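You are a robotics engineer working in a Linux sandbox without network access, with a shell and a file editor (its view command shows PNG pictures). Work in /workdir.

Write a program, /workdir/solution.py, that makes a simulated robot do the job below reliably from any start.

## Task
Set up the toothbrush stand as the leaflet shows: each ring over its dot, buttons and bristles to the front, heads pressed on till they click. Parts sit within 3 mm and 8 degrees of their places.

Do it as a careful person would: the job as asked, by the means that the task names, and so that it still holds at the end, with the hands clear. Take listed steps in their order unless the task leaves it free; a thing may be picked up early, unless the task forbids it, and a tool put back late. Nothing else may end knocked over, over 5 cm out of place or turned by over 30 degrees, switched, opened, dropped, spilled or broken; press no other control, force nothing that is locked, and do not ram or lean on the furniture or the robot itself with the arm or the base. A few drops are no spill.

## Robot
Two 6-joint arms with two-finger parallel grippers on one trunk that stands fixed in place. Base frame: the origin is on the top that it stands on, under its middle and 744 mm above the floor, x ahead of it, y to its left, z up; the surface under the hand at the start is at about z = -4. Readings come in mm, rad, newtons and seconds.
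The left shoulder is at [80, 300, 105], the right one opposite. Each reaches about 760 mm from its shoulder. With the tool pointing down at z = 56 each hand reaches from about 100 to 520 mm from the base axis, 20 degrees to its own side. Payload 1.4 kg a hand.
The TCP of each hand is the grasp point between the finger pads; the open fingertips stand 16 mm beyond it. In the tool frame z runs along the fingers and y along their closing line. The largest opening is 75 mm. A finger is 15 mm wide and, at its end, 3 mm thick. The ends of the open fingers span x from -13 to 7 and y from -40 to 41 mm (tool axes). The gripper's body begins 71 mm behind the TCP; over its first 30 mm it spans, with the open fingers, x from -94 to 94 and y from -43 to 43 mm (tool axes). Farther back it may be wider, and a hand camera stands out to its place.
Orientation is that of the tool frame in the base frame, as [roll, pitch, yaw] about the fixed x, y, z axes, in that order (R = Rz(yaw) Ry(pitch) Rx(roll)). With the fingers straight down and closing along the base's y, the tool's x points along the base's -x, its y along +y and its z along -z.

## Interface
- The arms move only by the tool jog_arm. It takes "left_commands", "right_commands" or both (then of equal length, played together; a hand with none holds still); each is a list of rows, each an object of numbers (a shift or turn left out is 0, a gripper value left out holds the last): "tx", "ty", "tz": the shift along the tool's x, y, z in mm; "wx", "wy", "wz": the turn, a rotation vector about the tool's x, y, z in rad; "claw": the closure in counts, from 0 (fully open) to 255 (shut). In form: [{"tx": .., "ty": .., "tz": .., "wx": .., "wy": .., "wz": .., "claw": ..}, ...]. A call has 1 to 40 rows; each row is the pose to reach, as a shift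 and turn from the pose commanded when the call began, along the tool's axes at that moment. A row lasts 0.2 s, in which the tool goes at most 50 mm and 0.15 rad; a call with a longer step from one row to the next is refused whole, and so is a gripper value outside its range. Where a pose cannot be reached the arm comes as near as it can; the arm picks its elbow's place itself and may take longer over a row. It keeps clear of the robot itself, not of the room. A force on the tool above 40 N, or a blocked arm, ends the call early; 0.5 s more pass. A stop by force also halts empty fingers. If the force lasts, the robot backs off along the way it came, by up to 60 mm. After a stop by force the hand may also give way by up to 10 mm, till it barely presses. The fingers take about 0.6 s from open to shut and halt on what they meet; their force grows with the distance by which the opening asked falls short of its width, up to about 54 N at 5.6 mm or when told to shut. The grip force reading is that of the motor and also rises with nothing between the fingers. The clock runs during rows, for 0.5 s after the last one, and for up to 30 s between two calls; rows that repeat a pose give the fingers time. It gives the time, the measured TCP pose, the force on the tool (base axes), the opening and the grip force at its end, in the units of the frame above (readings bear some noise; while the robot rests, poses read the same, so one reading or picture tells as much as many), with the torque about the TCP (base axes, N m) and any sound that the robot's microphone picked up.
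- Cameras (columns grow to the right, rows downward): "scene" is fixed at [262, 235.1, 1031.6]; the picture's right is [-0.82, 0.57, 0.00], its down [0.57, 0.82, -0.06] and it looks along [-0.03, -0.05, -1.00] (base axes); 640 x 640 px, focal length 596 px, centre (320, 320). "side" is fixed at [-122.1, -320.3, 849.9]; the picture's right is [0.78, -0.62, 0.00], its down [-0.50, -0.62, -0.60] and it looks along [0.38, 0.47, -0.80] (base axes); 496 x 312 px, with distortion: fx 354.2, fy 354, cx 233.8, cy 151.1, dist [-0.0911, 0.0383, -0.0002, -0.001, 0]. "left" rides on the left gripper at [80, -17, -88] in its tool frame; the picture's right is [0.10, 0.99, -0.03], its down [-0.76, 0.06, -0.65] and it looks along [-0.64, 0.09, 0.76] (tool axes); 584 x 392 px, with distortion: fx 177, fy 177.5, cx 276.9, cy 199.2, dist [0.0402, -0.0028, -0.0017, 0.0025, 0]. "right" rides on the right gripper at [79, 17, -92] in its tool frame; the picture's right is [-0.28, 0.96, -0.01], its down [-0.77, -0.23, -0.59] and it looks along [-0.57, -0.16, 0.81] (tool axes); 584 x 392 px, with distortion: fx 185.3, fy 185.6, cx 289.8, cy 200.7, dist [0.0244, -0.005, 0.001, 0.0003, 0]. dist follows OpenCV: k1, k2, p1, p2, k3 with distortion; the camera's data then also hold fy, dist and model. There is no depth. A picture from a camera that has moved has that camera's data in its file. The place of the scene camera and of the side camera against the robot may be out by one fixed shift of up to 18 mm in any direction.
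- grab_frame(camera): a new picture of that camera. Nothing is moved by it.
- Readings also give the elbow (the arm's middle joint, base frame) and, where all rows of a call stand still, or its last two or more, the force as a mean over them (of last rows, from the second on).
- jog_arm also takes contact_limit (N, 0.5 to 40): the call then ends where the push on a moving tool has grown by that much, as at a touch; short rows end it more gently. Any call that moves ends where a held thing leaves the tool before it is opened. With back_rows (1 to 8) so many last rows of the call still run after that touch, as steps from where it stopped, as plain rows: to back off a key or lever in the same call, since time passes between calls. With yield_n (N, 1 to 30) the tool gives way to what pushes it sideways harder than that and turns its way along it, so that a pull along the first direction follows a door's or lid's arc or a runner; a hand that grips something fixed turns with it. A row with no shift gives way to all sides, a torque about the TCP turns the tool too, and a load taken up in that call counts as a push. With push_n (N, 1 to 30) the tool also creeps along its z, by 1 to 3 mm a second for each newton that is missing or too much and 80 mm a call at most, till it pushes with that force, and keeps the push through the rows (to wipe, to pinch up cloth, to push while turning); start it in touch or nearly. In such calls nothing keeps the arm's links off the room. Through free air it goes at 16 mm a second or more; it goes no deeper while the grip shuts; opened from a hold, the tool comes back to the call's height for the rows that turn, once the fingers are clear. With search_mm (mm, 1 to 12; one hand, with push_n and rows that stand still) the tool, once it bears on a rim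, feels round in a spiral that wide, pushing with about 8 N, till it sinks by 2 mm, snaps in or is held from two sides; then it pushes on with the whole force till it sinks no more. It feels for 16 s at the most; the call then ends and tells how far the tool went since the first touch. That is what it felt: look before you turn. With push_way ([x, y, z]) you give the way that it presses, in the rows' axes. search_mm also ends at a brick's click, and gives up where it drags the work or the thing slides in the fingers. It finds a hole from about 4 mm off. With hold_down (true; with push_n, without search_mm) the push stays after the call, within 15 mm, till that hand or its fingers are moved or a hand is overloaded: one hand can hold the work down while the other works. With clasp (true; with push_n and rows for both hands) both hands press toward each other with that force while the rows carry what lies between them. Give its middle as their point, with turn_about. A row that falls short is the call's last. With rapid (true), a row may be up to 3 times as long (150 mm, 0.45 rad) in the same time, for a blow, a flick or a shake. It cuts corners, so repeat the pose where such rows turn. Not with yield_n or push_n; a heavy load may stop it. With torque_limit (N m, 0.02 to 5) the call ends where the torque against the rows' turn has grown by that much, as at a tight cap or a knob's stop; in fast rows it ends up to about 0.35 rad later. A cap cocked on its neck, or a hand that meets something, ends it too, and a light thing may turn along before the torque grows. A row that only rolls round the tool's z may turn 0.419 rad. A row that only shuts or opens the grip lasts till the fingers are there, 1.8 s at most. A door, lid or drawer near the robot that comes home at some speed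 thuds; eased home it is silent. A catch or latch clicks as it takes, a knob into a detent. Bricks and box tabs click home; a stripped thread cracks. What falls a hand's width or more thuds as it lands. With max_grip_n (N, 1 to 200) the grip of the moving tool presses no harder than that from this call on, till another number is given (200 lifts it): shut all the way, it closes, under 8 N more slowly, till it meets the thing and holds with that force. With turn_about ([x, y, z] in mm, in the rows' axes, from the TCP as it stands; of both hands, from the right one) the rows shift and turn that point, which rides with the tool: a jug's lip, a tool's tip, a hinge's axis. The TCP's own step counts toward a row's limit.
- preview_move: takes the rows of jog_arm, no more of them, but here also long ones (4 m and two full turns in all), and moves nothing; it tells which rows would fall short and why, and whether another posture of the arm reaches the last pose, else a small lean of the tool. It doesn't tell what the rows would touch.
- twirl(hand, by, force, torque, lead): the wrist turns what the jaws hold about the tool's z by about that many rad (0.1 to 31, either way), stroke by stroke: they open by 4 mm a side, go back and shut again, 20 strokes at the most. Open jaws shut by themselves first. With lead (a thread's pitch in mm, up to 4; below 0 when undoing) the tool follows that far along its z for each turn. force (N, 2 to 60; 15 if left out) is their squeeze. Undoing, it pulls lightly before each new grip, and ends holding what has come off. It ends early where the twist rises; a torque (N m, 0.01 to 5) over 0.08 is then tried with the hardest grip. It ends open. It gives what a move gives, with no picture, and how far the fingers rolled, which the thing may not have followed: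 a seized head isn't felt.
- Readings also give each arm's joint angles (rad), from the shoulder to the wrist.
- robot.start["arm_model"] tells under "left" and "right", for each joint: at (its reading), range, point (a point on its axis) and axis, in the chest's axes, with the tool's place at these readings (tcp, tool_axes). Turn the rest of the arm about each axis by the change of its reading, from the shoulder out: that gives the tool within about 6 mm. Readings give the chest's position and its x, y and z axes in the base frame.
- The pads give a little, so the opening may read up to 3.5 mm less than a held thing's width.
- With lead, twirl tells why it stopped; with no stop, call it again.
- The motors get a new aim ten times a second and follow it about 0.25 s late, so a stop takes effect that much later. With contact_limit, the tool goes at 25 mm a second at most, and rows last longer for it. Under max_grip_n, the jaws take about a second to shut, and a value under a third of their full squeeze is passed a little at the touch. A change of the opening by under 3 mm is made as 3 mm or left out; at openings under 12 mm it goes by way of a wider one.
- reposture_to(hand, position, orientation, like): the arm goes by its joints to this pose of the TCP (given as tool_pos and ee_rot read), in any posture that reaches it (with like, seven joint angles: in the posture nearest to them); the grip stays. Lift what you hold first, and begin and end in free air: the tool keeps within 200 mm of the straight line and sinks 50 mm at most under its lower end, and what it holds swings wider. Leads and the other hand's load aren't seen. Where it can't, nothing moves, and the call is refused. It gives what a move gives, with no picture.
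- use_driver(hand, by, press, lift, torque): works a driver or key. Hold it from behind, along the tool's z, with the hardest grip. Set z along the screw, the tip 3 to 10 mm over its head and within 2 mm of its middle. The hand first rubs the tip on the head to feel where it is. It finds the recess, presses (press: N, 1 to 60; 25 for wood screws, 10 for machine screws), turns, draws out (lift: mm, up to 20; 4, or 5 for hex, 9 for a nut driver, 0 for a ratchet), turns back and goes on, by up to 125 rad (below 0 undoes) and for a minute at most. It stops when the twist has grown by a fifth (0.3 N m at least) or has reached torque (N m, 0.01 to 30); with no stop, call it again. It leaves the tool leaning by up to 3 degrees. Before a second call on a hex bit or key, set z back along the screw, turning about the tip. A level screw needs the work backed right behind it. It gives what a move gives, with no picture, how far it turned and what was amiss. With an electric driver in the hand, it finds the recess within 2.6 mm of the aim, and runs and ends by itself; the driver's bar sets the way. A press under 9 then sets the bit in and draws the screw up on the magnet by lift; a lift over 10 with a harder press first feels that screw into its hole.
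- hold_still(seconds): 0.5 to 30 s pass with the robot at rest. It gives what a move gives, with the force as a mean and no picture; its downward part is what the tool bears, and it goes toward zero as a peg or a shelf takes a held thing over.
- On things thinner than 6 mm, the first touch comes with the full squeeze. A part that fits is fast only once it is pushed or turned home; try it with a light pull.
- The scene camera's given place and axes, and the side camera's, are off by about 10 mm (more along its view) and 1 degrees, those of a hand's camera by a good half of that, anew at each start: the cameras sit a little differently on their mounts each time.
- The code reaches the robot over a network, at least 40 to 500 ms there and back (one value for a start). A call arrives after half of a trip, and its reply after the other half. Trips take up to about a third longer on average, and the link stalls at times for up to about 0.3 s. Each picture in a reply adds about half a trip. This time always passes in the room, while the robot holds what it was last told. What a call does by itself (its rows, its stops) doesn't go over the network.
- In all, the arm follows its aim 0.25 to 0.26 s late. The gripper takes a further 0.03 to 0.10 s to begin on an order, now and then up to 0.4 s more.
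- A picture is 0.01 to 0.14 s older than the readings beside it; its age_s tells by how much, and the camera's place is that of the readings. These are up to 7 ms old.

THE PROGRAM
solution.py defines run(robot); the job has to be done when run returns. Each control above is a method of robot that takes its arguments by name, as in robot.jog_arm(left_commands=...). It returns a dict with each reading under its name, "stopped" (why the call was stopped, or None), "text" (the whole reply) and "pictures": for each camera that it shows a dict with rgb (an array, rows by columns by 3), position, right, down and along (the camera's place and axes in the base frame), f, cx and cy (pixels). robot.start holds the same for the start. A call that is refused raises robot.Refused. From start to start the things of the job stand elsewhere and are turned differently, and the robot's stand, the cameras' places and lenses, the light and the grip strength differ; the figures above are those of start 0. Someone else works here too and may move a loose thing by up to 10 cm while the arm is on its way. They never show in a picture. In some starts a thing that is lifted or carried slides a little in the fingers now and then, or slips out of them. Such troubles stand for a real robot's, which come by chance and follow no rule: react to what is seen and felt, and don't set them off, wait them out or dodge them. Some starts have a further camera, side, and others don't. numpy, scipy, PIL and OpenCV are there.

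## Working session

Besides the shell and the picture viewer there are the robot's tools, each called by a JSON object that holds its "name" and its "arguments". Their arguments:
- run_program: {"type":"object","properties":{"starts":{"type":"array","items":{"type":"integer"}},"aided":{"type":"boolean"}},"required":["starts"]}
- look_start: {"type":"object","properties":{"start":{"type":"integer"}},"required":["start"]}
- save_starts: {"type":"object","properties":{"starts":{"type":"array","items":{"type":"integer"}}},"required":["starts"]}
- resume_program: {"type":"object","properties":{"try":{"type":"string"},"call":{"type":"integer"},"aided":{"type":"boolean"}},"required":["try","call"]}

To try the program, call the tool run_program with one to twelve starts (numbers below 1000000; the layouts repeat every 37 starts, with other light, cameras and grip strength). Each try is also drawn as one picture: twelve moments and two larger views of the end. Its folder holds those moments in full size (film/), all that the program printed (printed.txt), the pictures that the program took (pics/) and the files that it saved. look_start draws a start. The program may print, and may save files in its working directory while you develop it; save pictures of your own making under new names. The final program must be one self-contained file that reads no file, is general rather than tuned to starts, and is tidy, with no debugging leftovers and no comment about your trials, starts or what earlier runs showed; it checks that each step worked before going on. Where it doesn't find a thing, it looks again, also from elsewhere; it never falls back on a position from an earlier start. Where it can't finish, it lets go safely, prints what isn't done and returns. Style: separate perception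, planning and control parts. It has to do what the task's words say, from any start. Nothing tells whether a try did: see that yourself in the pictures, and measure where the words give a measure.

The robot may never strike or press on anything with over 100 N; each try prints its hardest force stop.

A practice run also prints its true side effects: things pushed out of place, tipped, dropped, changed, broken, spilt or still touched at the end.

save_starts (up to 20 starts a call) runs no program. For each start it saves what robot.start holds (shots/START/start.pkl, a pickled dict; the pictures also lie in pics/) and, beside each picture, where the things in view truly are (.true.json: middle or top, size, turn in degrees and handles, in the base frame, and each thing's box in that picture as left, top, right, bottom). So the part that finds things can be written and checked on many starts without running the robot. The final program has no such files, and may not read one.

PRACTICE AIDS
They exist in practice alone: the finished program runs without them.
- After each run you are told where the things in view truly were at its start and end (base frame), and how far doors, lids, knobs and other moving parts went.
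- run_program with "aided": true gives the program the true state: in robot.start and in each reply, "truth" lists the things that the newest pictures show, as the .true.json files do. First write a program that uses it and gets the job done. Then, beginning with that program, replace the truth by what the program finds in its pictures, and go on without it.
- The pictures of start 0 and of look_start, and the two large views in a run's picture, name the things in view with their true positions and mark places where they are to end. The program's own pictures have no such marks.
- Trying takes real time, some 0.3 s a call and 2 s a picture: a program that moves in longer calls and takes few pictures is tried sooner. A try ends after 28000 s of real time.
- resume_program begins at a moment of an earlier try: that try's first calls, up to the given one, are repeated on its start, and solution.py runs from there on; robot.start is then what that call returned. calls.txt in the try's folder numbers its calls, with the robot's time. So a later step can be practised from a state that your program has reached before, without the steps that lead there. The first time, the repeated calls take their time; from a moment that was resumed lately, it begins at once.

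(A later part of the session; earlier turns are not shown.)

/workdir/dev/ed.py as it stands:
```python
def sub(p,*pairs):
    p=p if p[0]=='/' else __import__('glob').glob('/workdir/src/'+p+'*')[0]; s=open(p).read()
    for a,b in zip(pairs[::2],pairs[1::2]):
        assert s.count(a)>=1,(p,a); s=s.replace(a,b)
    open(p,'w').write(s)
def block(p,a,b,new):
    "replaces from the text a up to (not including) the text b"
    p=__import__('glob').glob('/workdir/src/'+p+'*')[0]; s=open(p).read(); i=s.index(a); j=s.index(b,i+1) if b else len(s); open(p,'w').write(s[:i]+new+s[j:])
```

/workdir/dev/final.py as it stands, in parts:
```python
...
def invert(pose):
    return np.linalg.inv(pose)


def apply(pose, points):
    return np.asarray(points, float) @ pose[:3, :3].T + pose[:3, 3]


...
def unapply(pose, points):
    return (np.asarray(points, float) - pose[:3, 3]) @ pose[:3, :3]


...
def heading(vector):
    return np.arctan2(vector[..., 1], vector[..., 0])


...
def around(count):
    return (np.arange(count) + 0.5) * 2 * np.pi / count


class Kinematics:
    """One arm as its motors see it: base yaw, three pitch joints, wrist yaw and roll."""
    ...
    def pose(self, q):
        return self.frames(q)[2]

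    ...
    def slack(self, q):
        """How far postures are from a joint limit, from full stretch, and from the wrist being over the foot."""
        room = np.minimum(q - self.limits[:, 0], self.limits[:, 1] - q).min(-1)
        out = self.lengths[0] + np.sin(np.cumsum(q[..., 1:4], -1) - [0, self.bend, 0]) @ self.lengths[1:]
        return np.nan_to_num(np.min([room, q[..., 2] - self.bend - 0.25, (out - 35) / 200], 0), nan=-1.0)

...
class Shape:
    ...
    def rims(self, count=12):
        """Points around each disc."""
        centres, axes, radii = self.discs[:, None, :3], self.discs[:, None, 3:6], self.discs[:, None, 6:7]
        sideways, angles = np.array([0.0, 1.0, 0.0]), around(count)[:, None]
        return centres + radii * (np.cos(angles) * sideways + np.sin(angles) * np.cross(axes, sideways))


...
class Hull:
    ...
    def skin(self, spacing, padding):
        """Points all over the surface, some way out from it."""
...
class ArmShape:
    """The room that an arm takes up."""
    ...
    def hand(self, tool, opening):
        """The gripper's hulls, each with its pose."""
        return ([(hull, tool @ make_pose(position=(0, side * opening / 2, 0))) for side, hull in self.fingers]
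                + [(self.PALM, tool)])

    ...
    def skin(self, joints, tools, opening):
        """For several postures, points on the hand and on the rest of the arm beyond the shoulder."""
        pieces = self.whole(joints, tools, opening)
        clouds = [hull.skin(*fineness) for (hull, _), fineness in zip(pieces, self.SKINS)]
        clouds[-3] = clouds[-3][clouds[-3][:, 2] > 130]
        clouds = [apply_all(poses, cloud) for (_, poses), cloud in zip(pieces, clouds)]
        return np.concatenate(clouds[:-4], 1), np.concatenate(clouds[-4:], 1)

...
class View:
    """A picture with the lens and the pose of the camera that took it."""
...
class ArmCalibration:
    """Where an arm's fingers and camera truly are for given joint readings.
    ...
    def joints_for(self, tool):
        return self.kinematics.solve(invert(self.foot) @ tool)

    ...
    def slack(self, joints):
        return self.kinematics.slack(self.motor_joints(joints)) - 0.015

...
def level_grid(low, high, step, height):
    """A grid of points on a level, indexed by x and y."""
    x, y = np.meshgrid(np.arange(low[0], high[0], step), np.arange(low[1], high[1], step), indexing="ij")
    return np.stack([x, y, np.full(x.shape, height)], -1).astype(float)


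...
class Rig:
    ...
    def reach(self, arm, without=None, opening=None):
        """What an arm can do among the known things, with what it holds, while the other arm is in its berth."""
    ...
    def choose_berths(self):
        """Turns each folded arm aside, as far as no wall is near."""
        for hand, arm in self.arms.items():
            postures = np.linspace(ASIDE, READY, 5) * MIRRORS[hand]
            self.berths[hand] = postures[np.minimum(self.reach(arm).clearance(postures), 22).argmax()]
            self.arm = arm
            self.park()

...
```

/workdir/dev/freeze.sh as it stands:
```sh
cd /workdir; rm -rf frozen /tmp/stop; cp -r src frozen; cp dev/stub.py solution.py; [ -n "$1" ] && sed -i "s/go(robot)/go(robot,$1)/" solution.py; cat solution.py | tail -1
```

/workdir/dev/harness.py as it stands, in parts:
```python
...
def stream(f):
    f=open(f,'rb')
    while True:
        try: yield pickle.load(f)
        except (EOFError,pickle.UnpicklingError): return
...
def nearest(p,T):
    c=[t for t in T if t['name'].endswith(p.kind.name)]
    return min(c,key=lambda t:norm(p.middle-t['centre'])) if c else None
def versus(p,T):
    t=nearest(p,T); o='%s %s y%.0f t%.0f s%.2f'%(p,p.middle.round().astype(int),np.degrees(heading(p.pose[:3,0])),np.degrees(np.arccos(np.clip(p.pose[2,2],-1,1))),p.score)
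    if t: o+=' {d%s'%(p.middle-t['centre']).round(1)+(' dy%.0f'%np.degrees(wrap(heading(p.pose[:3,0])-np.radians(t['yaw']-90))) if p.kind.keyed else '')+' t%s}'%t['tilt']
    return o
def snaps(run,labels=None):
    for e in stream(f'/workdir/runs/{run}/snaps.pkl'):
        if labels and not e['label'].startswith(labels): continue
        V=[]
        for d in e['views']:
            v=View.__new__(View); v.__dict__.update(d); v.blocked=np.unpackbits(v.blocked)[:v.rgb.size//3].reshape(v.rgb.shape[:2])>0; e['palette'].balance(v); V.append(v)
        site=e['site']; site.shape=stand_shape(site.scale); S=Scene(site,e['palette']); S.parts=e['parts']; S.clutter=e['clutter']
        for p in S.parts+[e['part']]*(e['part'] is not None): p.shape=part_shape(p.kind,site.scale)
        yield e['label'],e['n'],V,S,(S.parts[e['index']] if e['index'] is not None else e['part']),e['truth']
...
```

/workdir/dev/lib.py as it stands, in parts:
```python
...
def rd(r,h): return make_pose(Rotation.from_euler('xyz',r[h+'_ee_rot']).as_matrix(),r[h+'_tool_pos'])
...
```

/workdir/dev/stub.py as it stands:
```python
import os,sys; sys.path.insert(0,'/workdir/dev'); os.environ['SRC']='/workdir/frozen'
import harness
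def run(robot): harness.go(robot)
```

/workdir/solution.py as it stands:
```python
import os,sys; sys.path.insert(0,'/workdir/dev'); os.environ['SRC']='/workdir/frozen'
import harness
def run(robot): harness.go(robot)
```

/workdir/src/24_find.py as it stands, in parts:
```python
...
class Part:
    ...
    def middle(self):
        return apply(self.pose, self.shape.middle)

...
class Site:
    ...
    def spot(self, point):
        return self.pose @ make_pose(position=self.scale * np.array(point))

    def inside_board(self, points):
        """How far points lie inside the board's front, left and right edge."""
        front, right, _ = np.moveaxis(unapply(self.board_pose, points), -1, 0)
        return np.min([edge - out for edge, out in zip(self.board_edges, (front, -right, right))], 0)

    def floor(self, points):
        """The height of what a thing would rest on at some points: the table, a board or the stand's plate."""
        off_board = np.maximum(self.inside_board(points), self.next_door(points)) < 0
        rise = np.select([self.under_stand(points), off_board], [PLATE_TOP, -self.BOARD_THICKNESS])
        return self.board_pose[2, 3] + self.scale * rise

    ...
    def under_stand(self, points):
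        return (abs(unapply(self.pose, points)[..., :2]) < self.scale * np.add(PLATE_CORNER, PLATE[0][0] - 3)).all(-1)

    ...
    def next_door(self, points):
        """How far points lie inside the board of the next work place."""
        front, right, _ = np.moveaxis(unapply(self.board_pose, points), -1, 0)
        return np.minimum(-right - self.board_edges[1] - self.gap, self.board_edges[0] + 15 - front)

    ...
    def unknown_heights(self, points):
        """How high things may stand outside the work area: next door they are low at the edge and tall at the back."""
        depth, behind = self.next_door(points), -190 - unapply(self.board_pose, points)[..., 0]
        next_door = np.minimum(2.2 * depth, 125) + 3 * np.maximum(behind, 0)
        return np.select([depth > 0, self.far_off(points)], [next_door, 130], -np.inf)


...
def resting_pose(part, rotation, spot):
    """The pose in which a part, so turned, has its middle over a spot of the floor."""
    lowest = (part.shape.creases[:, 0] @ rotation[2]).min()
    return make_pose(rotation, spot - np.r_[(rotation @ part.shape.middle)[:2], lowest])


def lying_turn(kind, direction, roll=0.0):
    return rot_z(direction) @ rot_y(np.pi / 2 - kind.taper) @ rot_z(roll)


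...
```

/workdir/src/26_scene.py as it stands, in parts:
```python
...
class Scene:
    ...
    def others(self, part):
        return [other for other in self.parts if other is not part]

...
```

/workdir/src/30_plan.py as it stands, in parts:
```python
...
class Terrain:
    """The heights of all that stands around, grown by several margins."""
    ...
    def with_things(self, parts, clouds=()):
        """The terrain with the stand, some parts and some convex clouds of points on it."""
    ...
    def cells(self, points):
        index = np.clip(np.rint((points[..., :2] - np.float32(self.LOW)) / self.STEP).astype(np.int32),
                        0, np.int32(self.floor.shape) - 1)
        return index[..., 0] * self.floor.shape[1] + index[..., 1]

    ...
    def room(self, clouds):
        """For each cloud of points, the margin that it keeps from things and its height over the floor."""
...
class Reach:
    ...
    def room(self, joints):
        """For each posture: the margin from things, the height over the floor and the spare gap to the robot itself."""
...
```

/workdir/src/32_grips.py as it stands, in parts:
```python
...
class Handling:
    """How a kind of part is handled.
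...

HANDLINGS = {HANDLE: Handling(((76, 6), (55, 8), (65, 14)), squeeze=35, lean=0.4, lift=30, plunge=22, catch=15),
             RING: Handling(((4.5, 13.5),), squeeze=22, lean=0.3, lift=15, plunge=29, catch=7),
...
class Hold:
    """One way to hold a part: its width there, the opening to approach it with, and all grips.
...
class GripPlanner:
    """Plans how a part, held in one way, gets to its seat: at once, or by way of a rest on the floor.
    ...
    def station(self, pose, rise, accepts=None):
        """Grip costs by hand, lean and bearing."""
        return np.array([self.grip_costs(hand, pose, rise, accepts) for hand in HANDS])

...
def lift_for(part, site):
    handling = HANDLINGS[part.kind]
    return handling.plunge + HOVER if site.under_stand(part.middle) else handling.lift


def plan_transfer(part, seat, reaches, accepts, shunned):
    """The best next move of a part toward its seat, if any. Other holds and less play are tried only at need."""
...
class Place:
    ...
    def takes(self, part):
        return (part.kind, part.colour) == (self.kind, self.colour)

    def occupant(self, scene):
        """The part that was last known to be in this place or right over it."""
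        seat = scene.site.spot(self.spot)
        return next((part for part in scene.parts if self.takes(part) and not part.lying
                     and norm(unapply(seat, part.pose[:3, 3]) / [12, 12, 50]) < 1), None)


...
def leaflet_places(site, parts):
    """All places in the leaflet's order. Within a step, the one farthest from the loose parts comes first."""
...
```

```bash
cd /workdir/dev && python - <<'E'
from ed import *
sub('/workdir/dev/harness.py',"site=e['site']; site.shape","site=e['site']; site.__dict__.setdefault('gap',409.5-site.board_edges[1]); site.shape")
E
(python t46.py 0 > o0.txt 2>&1 & python t46.py 1 > o1.txt 2>&1; wait); cat o0.txt o1.txt
```

```text
t3 [1.0, -0.3] |ha L1 |ha L1 |ha L1 |ri L3 |ri L3 |ri L3 |he R5 |he R6 rest[140. -65.  35.] L2 |he R6 rest[ 290. -125.   44.] R2 |co L1 |co R2 |co R2 |cu R1 |cu L8 rest[155. 100.  23.]LY L2 20s
t1 [1.3, -0.0] |ha L1 |ha L1 |ha L1 |ri L2 |ri L4 |ri L2 |he L3 |he L3 |he R3 |co L1 |co L2 |co R2 |cu L1 |cu L1 13s
t4 [1.3, -0.6] |ha L1 |ha L1 |ha L1 |ri L2 |ri L3 |ri L2 |he R3 |he R3 |he R3 |co R2 |co R1 |co R2 |cu L1 |cu R1 12s
t9 [1.3, -0.3] |ha L1 |ha L1 |ha L2 |ri L2 |ri L2 |ri L2 |he R3 |he R4 |he R3 |co L2 |co R1 |co R1 |cu L1 |cu L1 11s
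19 [1.3, -0.6] |ha L1 |ha L1 |ha L1 |ri L3 |ri L3 |ri L3 |he R7 |he R3 |he R7 rest[ 350. -140.   35.] R2 |co R2 |co R2 |co R4 |cu L1 |cu R1 23s
21 [1.3, -1.3] |ha L1 |ha L1 |ha L1 |ri L3 |ri L3 |ri L3 |he R3 |he R4 |he R6 rest[ 335. -185.   38.] R2 |co R2 |co R1 |co R1 |cu L1 |cu R1 15s
24 [1.3, -1.3] |ha R2 |ha L2 |ha L4 |ri R3 |ri R3 |ri R3 |he R4 |he R2 |he R7 rest[ 440. -245.   42.] R2 |co R1 |co R1 |co R5 rest[ 350. -425.   19.] R1 |cu R1 |cu R1 20s
13 [1.3, -1.3] |ha R1 |ha R1 |ha R1 |ri R2 |ri R3 |ri R2 |he R3 |he R6 rest[ 275. -125.   35.] R2 |he R3 |co R2 |co R5 rest[ 320. -125.   13.] R1 |co R5 rest[ 380. -245.   11.]LY R2 |cu R1 |cu R1 19s
t2 [1.0, -0.6] |ha L1 |ha L2 |ha L2 |ri L3 |ri L3 |ri L2 |he R3 |he R4 |he R6 rest[ 245. -155.   37.] R2 |co L1 |co R1 |co R1 |cu L1 |cu R1 13s
t5 [1.0, -0.3] |ha L1 |ha L2 |ha L4 |ri L3 |ri L3 |ri L2 |he R4 |he R6 |he R4 |co L2 |co R2 |co R3 |cu R1 |cu L1 16s
12 [1.3, -0.3] |ha L1 |ha L3 |ha L2 |ri L2 |ri L3 |ri L6 rest[335. 385.   7.] L3 |he L3 |he R3 |he R3 |co L1 |co L2 |co L6 rest[350. 295.  16.] L1 |cu L1 |cu L1 16s
20 [1.3, -1.3] |ha R1 |ha R2 |ha L4 |ri R3 |ri R3 |ri R3 |he R2 |he R6 rest[245. -50.  45.] R2 |he R6 rest[245. -50.  45.] R2 |co R1 |co R1 |co R1 |cu R1 |cu R1 13s
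23 [1.3, -1.3] |ha R1 |ha R3 |ha R4 |ri R2 |ri R2 |ri R2 |he R3 |he R4 |he R4 |co R1 |co R1 |co R3 |cu R1 |cu R1 11s
30 [1.3, -1.3] |ha L1 |ha L2 |ha L3 |ri L3 |ri L3 |ri L2 |he R2 |he R3 |he R7 rest[ 365. -245.   45.] R2 |co R1 |co R1 |co R6 rest[ 380. -245.   20.]LY R3 |cu L1 |cu R1 21s
```

```bash
cd /workdir/dev && cat > t86.py <<'E'
from harness import *
lib.debug=lambda *a:None
def mkrig(run,S):
    st=next(stream(f'/workdir/runs/{run}/calls.pkl'))
    rig=Rig.__new__(Rig); rig.arms={}; rig.held=None; rig.terrain=Terrain(S); rig.berths={h:READY for h in HANDS}; rig.park=lambda:None
    for h in HANDS:
        a=rig.arms[h]=Arm.__new__(Arm); a.hand=h; k=Kinematics(st,h); a.calibration=ArmCalibration(k,invert(rd(st,h))@View(h,st['pictures'][h]).pose); a.shape=ArmShape(k,a.calibration.mount); a.reading={h+'_gripper_width':30}
    rig.choose_berths(); return rig
def chain(rig,S,p,pl=None):
    pl=pl or [x for x in leaflet_places(S.site,S.parts) if x.takes(p) and not x.occupant(S)][0]; o=''; p0=p.pose
    for _ in range(4):
        RR={h:rig.reach(a,p) for h,a in rig.arms.items()}
        x=plan_transfer(p,S.site.spot(pl.spot),RR,lambda h,q:RR[h].room(np.array(q))[2].min()>-17,[])
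        if not x: o+=' NONE'; break
        o+=' %s%.0f'%(x.hand[0].upper(),x.cost)
        if x.to_seat: break
        p.pose=x.goal; o+=f' rest{p.middle.round()}'+'LY'*bool(p.lying)
    p.pose=p0; return o
if __name__=='__main__':
  for run,n0 in (('026_start7',179),):
    cl=None
    for l,n,V,S,p,T in snaps(run):
        cl=S.clutter if S.clutter is not None else cl
        if n==n0 and l=='examine':
            S.clutter=cl; rig=mkrig(run,S); print(versus(p,T),S.site.gap,S.site.inside_board(p.middle),S.site.next_door(p.middle)); t0=time.time(); print(chain(rig,S,p),time.time()-t0); break
E
python t86.py; grep -n "PRINT\|HEARD" ../runs/026_start4/log.txt | head -12 | cut -c1-200
```

```text
white handle [343 549  10] y-94 t87 s0.76 {d[-41.2  -8.3   1.4] dy-105 t91} 52.778386850023196 -34.56775615910516 -18.210630690918038
 NONE 0.2800283432006836
45:128 HEARD None stopped in row 8 (left hand): the held thing left the tool; the commanded pose is now the measured one
46:129 PRINT white handle (middle): the left arm was stopped: stopped in row 8 (left hand): the held thing left the tool; the commanded pose is now the measured one
176:336 HEARD snap None
193:363 HEARD thud stopped in row 16 (right hand): the held thing left the tool; the commanded pose is now the measured one
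194:364 PRINT white head (middle): the right arm was stopped: stopped in row 16 (right hand): the held thing left the tool; the commanded pose is now the measured one
260:501 HEARD snap None
272:518 PRINT white head (right): the part cannot be gripped where it is
277:526 PRINT white head (right): the part cannot be gripped where it is
280:530 PRINT white head (right): the part cannot be gripped where it is
285:538 PRINT white head (right): the part cannot be gripped where it is
290:546 PRINT white head (right): the part cannot be gripped where it is
293:550 PRINT white head (right): the part cannot be gripped where it is
```

```bash
cd /workdir/dev && grep -n "found white handle\|found white head" ../runs/026_start7/log.txt | sed -n 3,12p | cut -c1-160; cat > t87.py <<'E'
from t86 import *
def scene_at(run,n0):
    cl=None
    for l,n,V,S,p,T in snaps(run):
        cl=S.clutter if S.clutter is not None else cl
        if n>=n0 and l=='examine': S.clutter=cl; return S,p,T
if __name__=='__main__':
    S,p,T=scene_at('026_start7',179); rig=mkrig('026_start7',S); print(nearest(p,T))
    for d in (0,np.pi):
        dd=heading(p.pose[:3,2])+d; spot=np.array([383.,557,0]); spot[2]=S.site.floor(spot)
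        p.pose=resting_pose(p,lying_turn(p.kind,dd),spot); t0=time.time(); print(np.degrees(dd),S.site.next_door(spot),chain(rig,S,p),time.time()-t0)
    S,p,T=scene_at('026_start4',515); rig=mkrig('026_start4',S); print(p,[t for t in T if 'head' in t['name']])
    for d in around(8):
        spot=np.array([299.,-99,0]); spot[2]=S.site.floor(spot)
        p.pose=resting_pose(p,lying_turn(p.kind,d),spot); t0=time.time(); print(np.degrees(d),S.site.under_stand(apply(p.pose,p.shape.discs[:,:3])).any(),chain(rig,S,p),time.time()-t0)
E
python t87.py
```

```text
39:117    found white handle [306 466  82] y-124 t0 s0.73 {d[0.  1.  0.2] dy1 t0}
50:137    found white handle [384 556  10] y112 t91 s0.77 {d[-0.5 -0.5  0.6] dy101 t91}
52:141    found white handle [158 451  83] y63 t0 s0.63 {d[-1.2 -0.2  0.5] dy-0 t0}
69:171    found white handle [244 146 100] y-175 t0 s0.64 {d[ 0.1 -0.6  0.5] dy0 t0}
72:175    found white handle [343 549  10] y-94 t87 s0.71 {d[-41.2  -8.3   1.4] dy-105 t91}
75:179    found white handle [383 557  10] y102 t91 s0.88 {d[-1.3 -0.4  0.6] dy91 t91}
78:183    found white handle [383 558   9] y-93 t92 s0.79 {d[-0.9  0.5  0. ] dy-104 t91}
81:187    found white handle [357 550  11] y100 t89 s0.78 {d[-27.3  -6.8   2.2] dy89 t91}
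84:191    found white handle [383 556  10] y108 t91 s0.85 {d[-1.1 -0.6  0.6] dy97 t91}
87:195    found white handle [383 557   9] y114 t91 s0.75 {d[-1.4  0.   0.2] dy103 t91}
{'name': 'toothbrush handle', 'centre': [384.0, 557.0, 9.0], 'size': [27.0, 27.0, 152.0], 'yaw': 101.0, 'tilt': 91, 'foot_top_z': [-11.0, 28.0]}
-168.20713512919986 -13.761322526168783  NONE 0.26697373390197754
11.792864870800154 -13.761322526168783  NONE 0.2989799976348877
white head [{'name': 'brush head', 'centre': [299.0, -99.0, 15.0], 'size': [14.0, 16.0, 68.0], 'yaw': 144.0, 'tilt': 92, 'foot_top_z': [3.0, 27.0]}, {'name': 'brush head', 'centre': [274.0, 52.0, 183.0], 'size': [14.0, 16.0, 68.0], 'yaw': -100.0, 'tilt': 0, 'foot_top_z': [148.0, 217.0]}, {'name': 'brush head', 'centre': [282.0, 103.0, 183.0], 'size': [14.0, 16.0, 68.0], 'yaw': -99.0, 'tilt': 0, 'foot_top_z': [148.0, 217.0]}]
22.5 False  NONE 0.5507404804229736
67.5 False  R13 rest[ 260. -155.   17.]LY R11 rest[ 380. -245.   17.]LY R7 rest[ 380. -245.   43.] R2 18.074898958206177
112.5 True  R11 rest[ 380. -245.   17.]LY R7 rest[ 380. -245.   43.] R2 3.642609119415283
157.5 True  R11 rest[ 380. -245.   17.]LY R7 rest[ 380. -245.   43.] R2 3.8588969707489014
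202.5 False  R9 rest[ 380. -245.   43.] R2 7.913540601730347
247.49999999999997 False  NONE 0.6081602573394775
292.5 True  NONE 0.42006683349609375
337.5 True  NONE 0.42882800102233887
```

```bash
cd /workdir && ls runs/026_start7 runs/026_start7/film | head -30; ls runs | tail -30 | tr '\n' ' '
```

```text
runs/026_start7:
calls.pkl
calls.txt
film
film.png
log.txt
pics
printed.txt
snaps.pkl
solution.py

runs/026_start7/film:
00_0s.png
01_35s.png
02_74s.png
03_95s.png
04_183s.png
05_264s.png
06_374s.png
07_525s.png
08_720s.png
09_846s.png
10_993s.png
11_1136s.png
018_start9 019_start1 020_start1 020_start23 021_start2 021_start20 021_start4 021_start9 022_start2 022_start4 023_start2 023_start4 024_start0 024_start1 024_start3 024_start5 024_start6 024_start7 025_start0 025_start2 025_start3 025_start4 025_start7 025_start9 026_start2 026_start4 026_start50 026_start56 026_start7 026_start9 # notes (dev only)
```

View /workdir/start0/pics/000_scene.png

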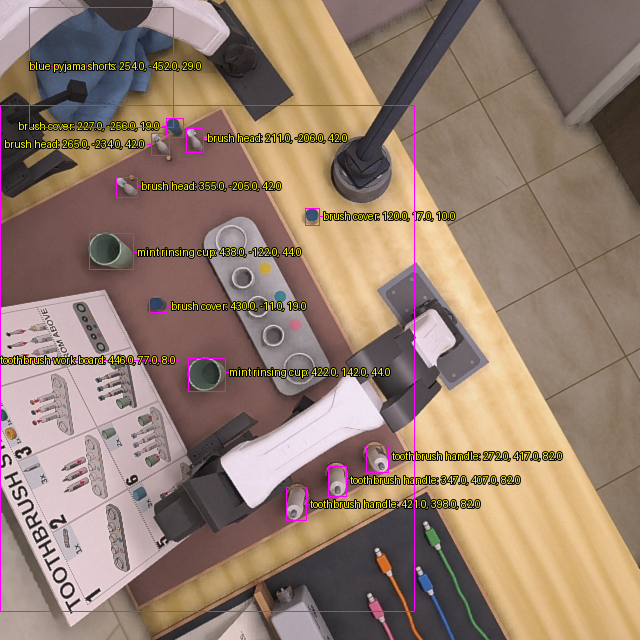

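```bash
cd /workdir/dev && python - <<'E'
from ed import *
sub('24',"np.minimum(2.2 * depth, 125) +","np.clip(2.2 * (depth - 18), 0, 125) +")
E
python t87.py | head -3; cat > t88.py <<'E'
from t87 import *
rng=np.random.default_rng(int(sys.argv[1])); 
for run in sys.argv[2:]:
    S,p,T=scene_at(run,0); rig=mkrig(run,S); site=S.site; places=leaflet_places(site,S.parts)
    for kind in STEPS:
        ps=[p for p in S.parts if p.kind is kind]; pls=[x for x in places if x.kind is kind]; bad=[]; n=0
        for it in range(60):
            p=ps[it%len(ps)]; pl=[x for x in pls if x.takes(p)][0]; p0=p.pose; a=rng.random(); spot=p.middle*a+(1-a)*site.spot(pl.spot)[:3,3]+rng.normal(0,50,3); spot[2]=site.floor(spot)
            turn=lying_turn(kind,rng.uniform(0,6.28)) if kind is not RING else np.eye(3)
            p.pose=resting_pose(p,turn,spot); RR={h:rig.reach(a,p) for h,a in rig.arms.items()}
            pts=apply(p.pose,p.shape.rims().reshape(-1,3)); ter=rig.terrain.with_things(S.others(p))
            if (pts[:,2]<ter.layers[0][ter.cells(pts)]-6).mean()<.02:
                n+=1; ok=False; H=HANDLINGS[kind]
                for play,(hh,dp) in itertools.product(PLAYS,H.holds):
                    hold=Hold(p,hh,dp,play); G=GripPlanner(p,hold,{h:replace(r,opening=hold.opening) for h,r in RR.items()},[])
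                    if np.isfinite(G.station(p.pose,lift_for(p,site),lambda h,q:RR[h].room(np.array(q))[2].min()>-17)).any(): ok=True; break
                if not ok: bad.append(tuple(unapply(site.pose,spot)[:2].round().astype(int).tolist())+tuple(spot[:2].round().astype(int).tolist()))
            p.pose=p0
        print(run,kind.name,n,len(bad),bad,flush=True)
        for pl in pls:
            p=[p for p in ps if pl.takes(p)][0]; ps.remove(p); p.pose=site.spot(pl.spot)
E
(python t88.py 0 026_start7 026_start2 > o0.txt 2>&1 & python t88.py 1 026_start4 026_start9 > o1.txt 2>&1; wait); cat o0.txt o1.txt
```

```text
{'name': 'toothbrush handle', 'centre': [384.0, 557.0, 9.0], 'size': [27.0, 27.0, 152.0], 'yaw': 101.0, 'tilt': 91, 'foot_top_z': [-11.0, 28.0]}
-168.20713512919986 -13.761322526168783  NONE 0.2750122547149658
11.792864870800154 -13.761322526168783  NONE 0.5176177024841309
026_start7 handle 16 1 [(5, -270, 202, 414)]
026_start7 ring 33 0 []
026_start7 head 20 0 []
026_start7 cover 35 1 [(-24, 177, 274, -28)]
026_start7 cup 22 0 []
026_start2 handle 19 0 []
026_start2 ring 35 2 [(-27, -90, 346, 152), (-42, -15, 348, 75)]
026_start2 head 28 9 [(-77, 66, 368, -11), (-39, 44, 334, 17), (-71, 155, 347, -98), (-134, 55, 426, -10), (-104, 203, 370, -150), (17, 46, 279, 25), (-38, 119, 320, -56), (-77, 52, 371, 3), (-52, 155, 328, -94)]
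026_start2 cover 30 3 [(21, 6, 282, 66), (-74, 36, 371, 19), (-40, -22, 347, 82)]
026_start2 cup 24 1 [(-125, -62, 438, 107)]
026_start4 handle 18 0 []
026_start4 ring 34 0 []
026_start4 head 31 8 [(-93, 209, 324, -167), (-58, -31, 326, 75), (32, 175, 206, -114), (-86, 209, 317, -165), (-145, 212, 375, -178), (67, 334, 146, -265), (17, 161, 223, -102), (-11, 273, 232, -218)]
026_start4 cover 37 1 [(24, 5, 241, 53)]
026_start4 cup 22 0 []
026_start9 handle 14 0 []
026_start9 ring 35 1 [(-65, -20, 332, 113)]
026_start9 head 24 4 [(30, 8, 237, 86), (-87, -11, 354, 103), (-29, 79, 295, 14), (-24, -81, 292, 175)]
026_start9 cover 38 5 [(-24, -92, 292, 185), (39, -87, 229, 181), (39, -90, 229, 184), (-42, 29, 308, 64), (-82, -13, 348, 106)]
026_start9 cup 28 0 []
```

```bash
cd /workdir/dev && cat > t89.py <<'E'
from t87 import *
S,p,T=scene_at('026_start7',179); rig=mkrig('026_start7',S); R=rig.reach(rig.arms['left'],p); ter=R.terrain
g=level_grid((300,510),(470,620),8,0); print((ter.layers[0][ter.cells(g)]-2).round().astype(int)); print(S.site.board_pose[2,3], p.middle)
E
python t89.py; grep -n "def map_clutter" -A32 ../src/26_scene.py
```

```text
[[-2000 -2000 -2000 -2000 -2000 -2000 -2000     7     7    13    31    48    66    83]
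 [-2000 -2000 -2000 -2000 -2000 -2000 -2000     7     7    12    29    47    64    82]
 [-2000 -2000 -2000 -2000 -2000 -2000 -2000     7     7    10    27    45    63    80]
 [-2000 -2000 -2000 -2000 -2000 -2000 -2000     7     7     8    26    43    61    78]
 [-2000 -2000 -2000 -2000 -2000 -2000 -2000     7     7     7    24    42    59    77]
 [-2000 -2000 -2000 -2000 -2000 -2000 -2000     7     7     7    22    40    57    75]
 [-2000 -2000 -2000 -2000 -2000 -2000 -2000     7     7     7    21    38    56    73]
 [-2000 -2000 -2000 -2000 -2000 -2000 -2000 -2000     7     7    19    37    54    72]
 [-2000 -2000 -2000 -2000 -2000 -2000 -2000 -2000     7     7    17    35    52    70]
 [-2000 -2000 -2000 -2000 -2000 -2000 -2000 -2000     7     7    16    33    51    68]
 [-2000 -2000 -2000 -2000 -2000 -2000 -2000 -2000     7     7    14    32    51    71]
 [-2000 -2000 -2000 -2000 -2000 -2000 -2000 -2000    28    31    34    54    73    93]
 [-2000 -2000 -2000 -2000 -2000 -2000 -2000 -2000    52    54    57    76    96   115]
 [-2000 -2000 -2000 -2000 -2000 -2000 -2000 -2000    76    78    81    98   118   138]
 [-2000 -2000 -2000 -2000 -2000 -2000 -2000 -2000   100   102   105   120   140   160]
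 [-2000 -2000 -2000 -2000 -2000 -2000 -2000 -2000   118   126   128   142   162   182]
 [-2000 -2000 -2000 -2000 -2000 -2000 -2000 -2000   142   150   152   165   184   204]
 [-2000 -2000 -2000 -2000 -2000 -2000 -2000 -2000   166   174   176   187   207   227]
 [-2000 -2000 -2000 -2000 -2000 -2000 -2000 -2000 -2000   198   200   209   229   249]
 [-2000 -2000 -2000 -2000 -2000 -2000 -2000 -2000 -2000   222   224   231   251   271]
 [-2000 -2000 -2000 -2000 -2000 -2000 -2000 -2000 -2000   246   248   254   273   293]
 [-2000 -2000 -2000 -2000 -2000 -2000 -2000 -2000 -2000   270   272   276   296   315]]
6.644712490916447 [342.77 548.67  10.41]
158:    def map_clutter(self, views, landmarks):
159-        """Notes, as outlines with heights, the leaflet, the board's holders and pegs, and other things nearby."""
160-        site, level = self.site, self.site.pose[2, 3]
161-        local = unapply(site.pose, landmarks)
162-        loose = np.array([norm(landmarks[:, :2] - part.middle[:2]) < 45 for part in self.parts]).any(0)
163-        raised = (local[:, 2] > 15) & ~loose
164-        behind = raised & (site.inside_board(landmarks) > 0) & (local[:, 0] < -190)
165-        self.clutter = [(point + circle(35, 0, around(8)), point[2] + 15)
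166-                        for point in landmarks[raised & ~site.in_work_area(landmarks) & ~behind]]
167-        self.clutter += [(part.middle + circle(20, 0, around(12)), level + 13) for part in self.parts
168-                         if part.kind is HANDLE and not part.lying]
169-        corner = np.array([site.board_edges[0], site.board_edges[2], 0])
170-        pegs = corner + site.scale * (PEGS_FROM_BOARD_CORNER[:, None] + circle(*PEG_SIZE, around(8)))
171-        self.clutter += [(peg, peg[0, 2]) for peg in apply(site.board_pose, pegs)]
172-        slope, foot = stats.siegelslopes(local[behind, 0], local[behind, 2])
173-        sheet = local[behind & (abs(local[:, 0] - foot - slope * local[:, 2]) < 5)]
174-        left, right = sheet[:, 1].min() - 35, sheet[:, 1].max() + 35
175-        for height in np.arange(0, sheet[:, 2].max() + 30, 6):
176-            strip = itertools.product((foot + slope * height, foot + slope * height - 150), (left, right), (0,))
177-            self.clutter.append((apply(site.pose, list(strip)), level + height + 6))
178-        ground = level_grid((-110, site.pose[1, 3] - 660), (640, site.pose[1, 3] + 660), 6, level + 15)
179-        tints, counts = common_tints(views, ground)
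180-        cloth = ndimage.binary_opening((self.palette.likeness("blue", tints) > 0.5) & (counts > 0), iterations=4)
181-        depths = 6 * ndimage.distance_transform_edt(cloth)
182-        self.clutter += [(point + circle(5, 0, around(4)), level + min(15 + depth, 60))
183-                         for point, depth in zip(ground[cloth], depths[cloth])]
```

```bash
cd /workdir/dev && cat show.py | head -30; python show.py 026_start7 examine 179 183 full
```

```text
"show.py run label n... : overlays of the part in those snaps"
from harness import *
ims=[];L=[]; a=sys.argv; full='full' in a; ns=[int(x) for x in a[3:] if x.isdigit()]
for l,n,V,S,p,T in snaps(a[1],tuple(a[2].split(','))):
    if n in ns:
        for v in V[-2:]:
            Q=[p] if p else S.parts; pts=np.vstack([apply(q.pose,q.shape.outline(unapply(q.pose,v.eye))[0]) for q in Q])
            if full:
                im=v.rgb.copy()
                for u in v.project(pts[::3]): cv2.circle(im,(int(u[0]),int(u[1])),0,(0,255,0))
                ims.append(im[::-1,::-1])
            else: ims.append(overlay(v,pts[::2],300,25))
            L.append(f'{l} {n}')
montage(ims,min(len(ims),2 if full else 4),'a.png',1,L)
```

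View /workdir/pics/a.png

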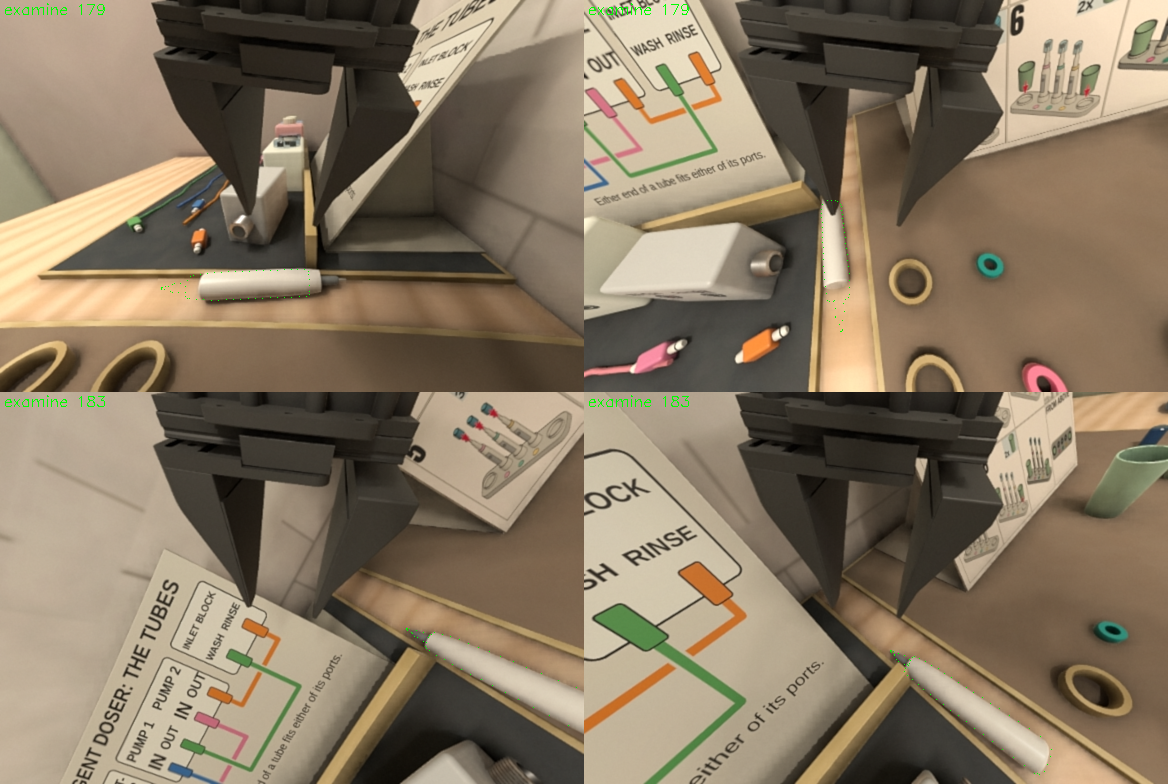

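```bash
cd /workdir/runs && for r in 024_* 025_* 026_*; do echo "$r: $(grep -a PRINT $r/log.txt | sed -e 's/PRINT //; s/the .* arm was stopped.*held thing.*/DROP/; s/the part cannot be gripped where it is/NOGRIP/; s/ (.*): / /; s/the .* has slid.*/SLID/; s/the .* seems to have been moved/MOVED/; s/the .* is not where it should be/GONE/; s/white //' | cut -c1-60 | awk '{k=$2$3$4; if(k!=p) printf "%s; ", $0; p=k}' | cut -c1-420)"; done
```

```text
024_start0: 306 head DROP; 434 head the force on the tool passed its limit at 122 N (th; 444 head GONE; 464 head the fingers do not get to the white head; 473 head GONE; 663 head the left arm was stopped: row 1 (row 1: the arm can; 731 head DROP; 
024_start1: 394 teal ring DROP; 
024_start3: 634 The toothbrush stand is set up.; 
024_start5: 601 The toothbrush stand is set up.; 
024_start6: 240 yellow ring MOVED; 623 The toothbrush stand is set up.; 
024_start7: 238 pink ring MOVED; 379 head GONE; 481 head no camera can get a clear view; 489 head GONE; 493 head no camera can get a clear view; 547 mint cup DROP; 625 Not done: head (middle), white head (right), blue cover ; 
025_start0: 660 The toothbrush stand is set up.; 
025_start2: 555 blue cover DROP; 674 blue cover the blue cover does not go down; 800 The toothbrush stand is set up.; 
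025_start3: 638 The toothbrush stand is set up.; 
025_start4: 205 handle GONE; 243 handle NOGRIP; 260 handle GONE; 995 handle NOGRIP; 1050 teal ring MOVED; 
025_start7: 224 teal ring DROP; 622 blue cover MOVED; 813 mint cup GONE; 1255 mint cup the part is not in sight; 
025_start9: 118 handle MOVED; 477 blue cover DROP; 660 mint cup the mint cup does not go down; 681 mint cup GONE; 768 mint cup the mint cup does not go down; 789 mint cup MOVED; 861 mint cup GONE; 1002 The toothbrush stand is set up.; 
026_start2: 647 The toothbrush stand is set up.; 
026_start4: 129 handle DROP; 364 head DROP; 518 head NOGRIP; 691 Not done: head (right), blue cover (right).; 
026_start50: 76 Nothing is done: the stand is not in sight.; 
026_start56: 472 blue cover MOVED; 693 The toothbrush stand is set up.; 
026_start7: 128 handle DROP; 175 handle NOGRIP; 530 Not done: handle (left), pink ring (left), white head (l; 
026_start9: 607 The toothbrush stand is set up.; 
```

```bash
cd /workdir/dev && python - <<'E'
from ed import *
sub('32',"""Handling(((76, 6), (55, 8), (65, 14)), squeeze=35, lean=0.4, lift=30, plunge=22, catch=15),""","""Handling(((76, 6), (55, 8), (65, 14), (32, 13), (90, 13)), squeeze=35, lean=0.4, lift=30, plunge=22,
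                              catch=15),""")
E
python t87.py | head -3; cd ..; sh dev/freeze.sh 'drops=.3,limit=1500'
```

```text
{'name': 'toothbrush handle', 'centre': [384.0, 557.0, 9.0], 'size': [27.0, 27.0, 152.0], 'yaw': 101.0, 'tilt': 91, 'foot_top_z': [-11.0, 28.0]}
-168.20713512919986 -13.761322526168783  L12 0.30382728576660156
11.792864870800154 -13.761322526168783  NONE 0.7755310535430908
def run(robot): harness.go(robot,drops=.3,limit=1500)
```

```bash
cd /workdir/dev && python - <<'E'
from ed import *
sub('24',"""        depth, behind = self.next_door(points), -190""","""        depth, behind = self.next_door(points) - 14, -190""","np.clip(2.2 * (depth - 18), 0, 125) +","np.minimum(2.2 * depth, 125) +","np.select([depth > 0, self","np.select([depth > -14 * (behind > 0), self")
E
python t87.py | head -3; cd ..; sh dev/freeze.sh 'drops=.3,limit=1500'
```

```text
{'name': 'toothbrush handle', 'centre': [384.0, 557.0, 9.0], 'size': [27.0, 27.0, 152.0], 'yaw': 101.0, 'tilt': 91, 'foot_top_z': [-11.0, 28.0]}
-168.20713512919986 -13.761322526168783  L11 0.33879709243774414
11.792864870800154 -13.761322526168783  NONE 0.9504384994506836
def run(robot): harness.go(robot,drops=.3,limit=1500)
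```

```bash
cd /workdir/dev && cat > t89.py <<'E'
from t87 import *
S,p,T=scene_at('026_start7',179); rig=mkrig('026_start7',S); R=rig.reach(rig.arms['left'],p); ter=R.terrain
spot=np.array([383.,557,0]); spot[2]=S.site.floor(spot); p.pose=resting_pose(p,lying_turn(p.kind,.2),spot); print(p.middle,p.pose[:3,3])
for hh,dp in HANDLINGS[HANDLE].holds:
    hold=Hold(p,hh,dp,8); r=replace(R,opening=hold.opening); tools=(p.pose@hold.grips).reshape(-1,4,4); ok=(abs(tools[:,2,1])<.45)&(tools[:,2,2]<.3); tools=tools[ok]; q=r.calibration.joints_for(tools); ok=r.calibration.slack(q)>.05; m,h,g=r.room(q[ok]); print(hh,ok.sum(),(m>0).sum(),(h>-.8).sum(),((m>0)&(h>-.8)).sum(),h[m>0].max() if (m>0).any() else None)
    if hh==32:
        k=np.argmax(h-10*abs(tools[ok][:,2,2]+1)); hand,links=r.shape.skin(q[ok][k:k+1],tools[ok][k:k+1],hold.opening); pts=np.vstack([hand[0],links[0]]); bad=pts[:,2]<ter.layers[0][ter.cells(pts)]; print(tools[ok][k],pts[bad][:8],ter.layers[0][ter.cells(pts)][bad][:8])
E
python t89.py
```

```text
[383.   557.    11.14] [308.67 541.93  11.14]
76 110 16 0 0 -2.4320459365844727
55 110 30 10 2 -0.37056612968444824
65 109 32 44 10 4.539471626281738
32 111 46 58 22 6.696202278137207
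[[ -0.98  -0.2   -0.03 340.  ]
 [ -0.2    0.97   0.13 546.55]
 [ -0.     0.13  -0.99  24.03]
 [  0.     0.     0.     1.  ]] [[432.56 573.15  91.61]
 [432.45 573.69  87.49]
 [432.24 574.75  79.26]
 [433.34 574.32  91.74]
 [433.23 574.9   87.28]
 [432.99 576.05  78.36]
 [430.02 590.72  93.94]
 [429.95 591.05  89.45]] [126.55 126.55 126.55 132.1  132.1  132.1  161.22 166.17]
90 106 0 36 0 None
```

```bash
cd /workdir/dev && cat >> t89.py <<'E'
RR={h:rig.reach(a,p) for h,a in rig.arms.items()}
for hh,dp in HANDLINGS[HANDLE].holds:
    hold=Hold(p,hh,dp,8); G=GripPlanner(p,hold,{h:replace(r,opening=hold.opening) for h,r in RR.items()},[])
    print(hh,np.isfinite(G.station(p.pose,30)).sum(),np.isfinite(G.station(p.pose.copy(),30)).sum(),hold.fits_hand.ravel()*1)
E
python t89.py | tail -5; python t87.py | head -3
```

```text
76 0 0 [0 0 0 0 0 0 0 1 1 1 1 1 1 1 1 1 1 1 1 1 1 1 1 1 1 1 1 1 1 0 0 0 0 0 0 0 1 1 1 1 1 1 1 1 1 1 1 1 1 1 1 1 1 1 1 1 1 0 0 0]
55 2 2 [1 1 1 1 1 1 1 1 1 1 1 1 1 1 1 1 1 1 1 1 1 1 1 0 0 1 1 1 0 0 0 0 0 0 0 0 0 0 1 1 1 1 1 1 1 1 1 1 1 1 1 1 1 1 1 1 1 1 1 1]
65 10 10 [1 1 1 1 1 1 1 1 1 1 1 1 1 1 1 1 1 1 1 1 1 1 1 1 1 1 1 1 0 0 0 0 0 0 0 0 1 1 1 1 1 1 1 1 1 1 1 1 1 1 1 1 1 1 1 1 1 1 1 1]
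32 22 22 [1 1 1 1 1 1 1 1 1 1 1 1 1 1 1 1 1 1 1 1 1 1 0 0 0 0 1 0 0 0 0 0 0 0 0 0 0 0 0 1 1 1 1 1 1 1 1 1 1 1 1 1 1 1 1 1 1 1 1 1]
90 0 0 [0 0 0 0 0 0 0 0 1 1 1 1 1 1 1 1 1 1 1 1 1 1 1 1 1 1 1 1 1 1 1 1 1 1 1 1 1 1 1 1 1 1 1 1 1 1 1 1 1 1 1 1 1 1 1 1 1 0 0 0]
{'name': 'toothbrush handle', 'centre': [384.0, 557.0, 9.0], 'size': [27.0, 27.0, 152.0], 'yaw': 101.0, 'tilt': 91, 'foot_top_z': [-11.0, 28.0]}
-168.20713512919986 -13.761322526168783  L11 0.3481104373931885
11.792864870800154 -13.761322526168783  NONE 0.9005296230316162
```

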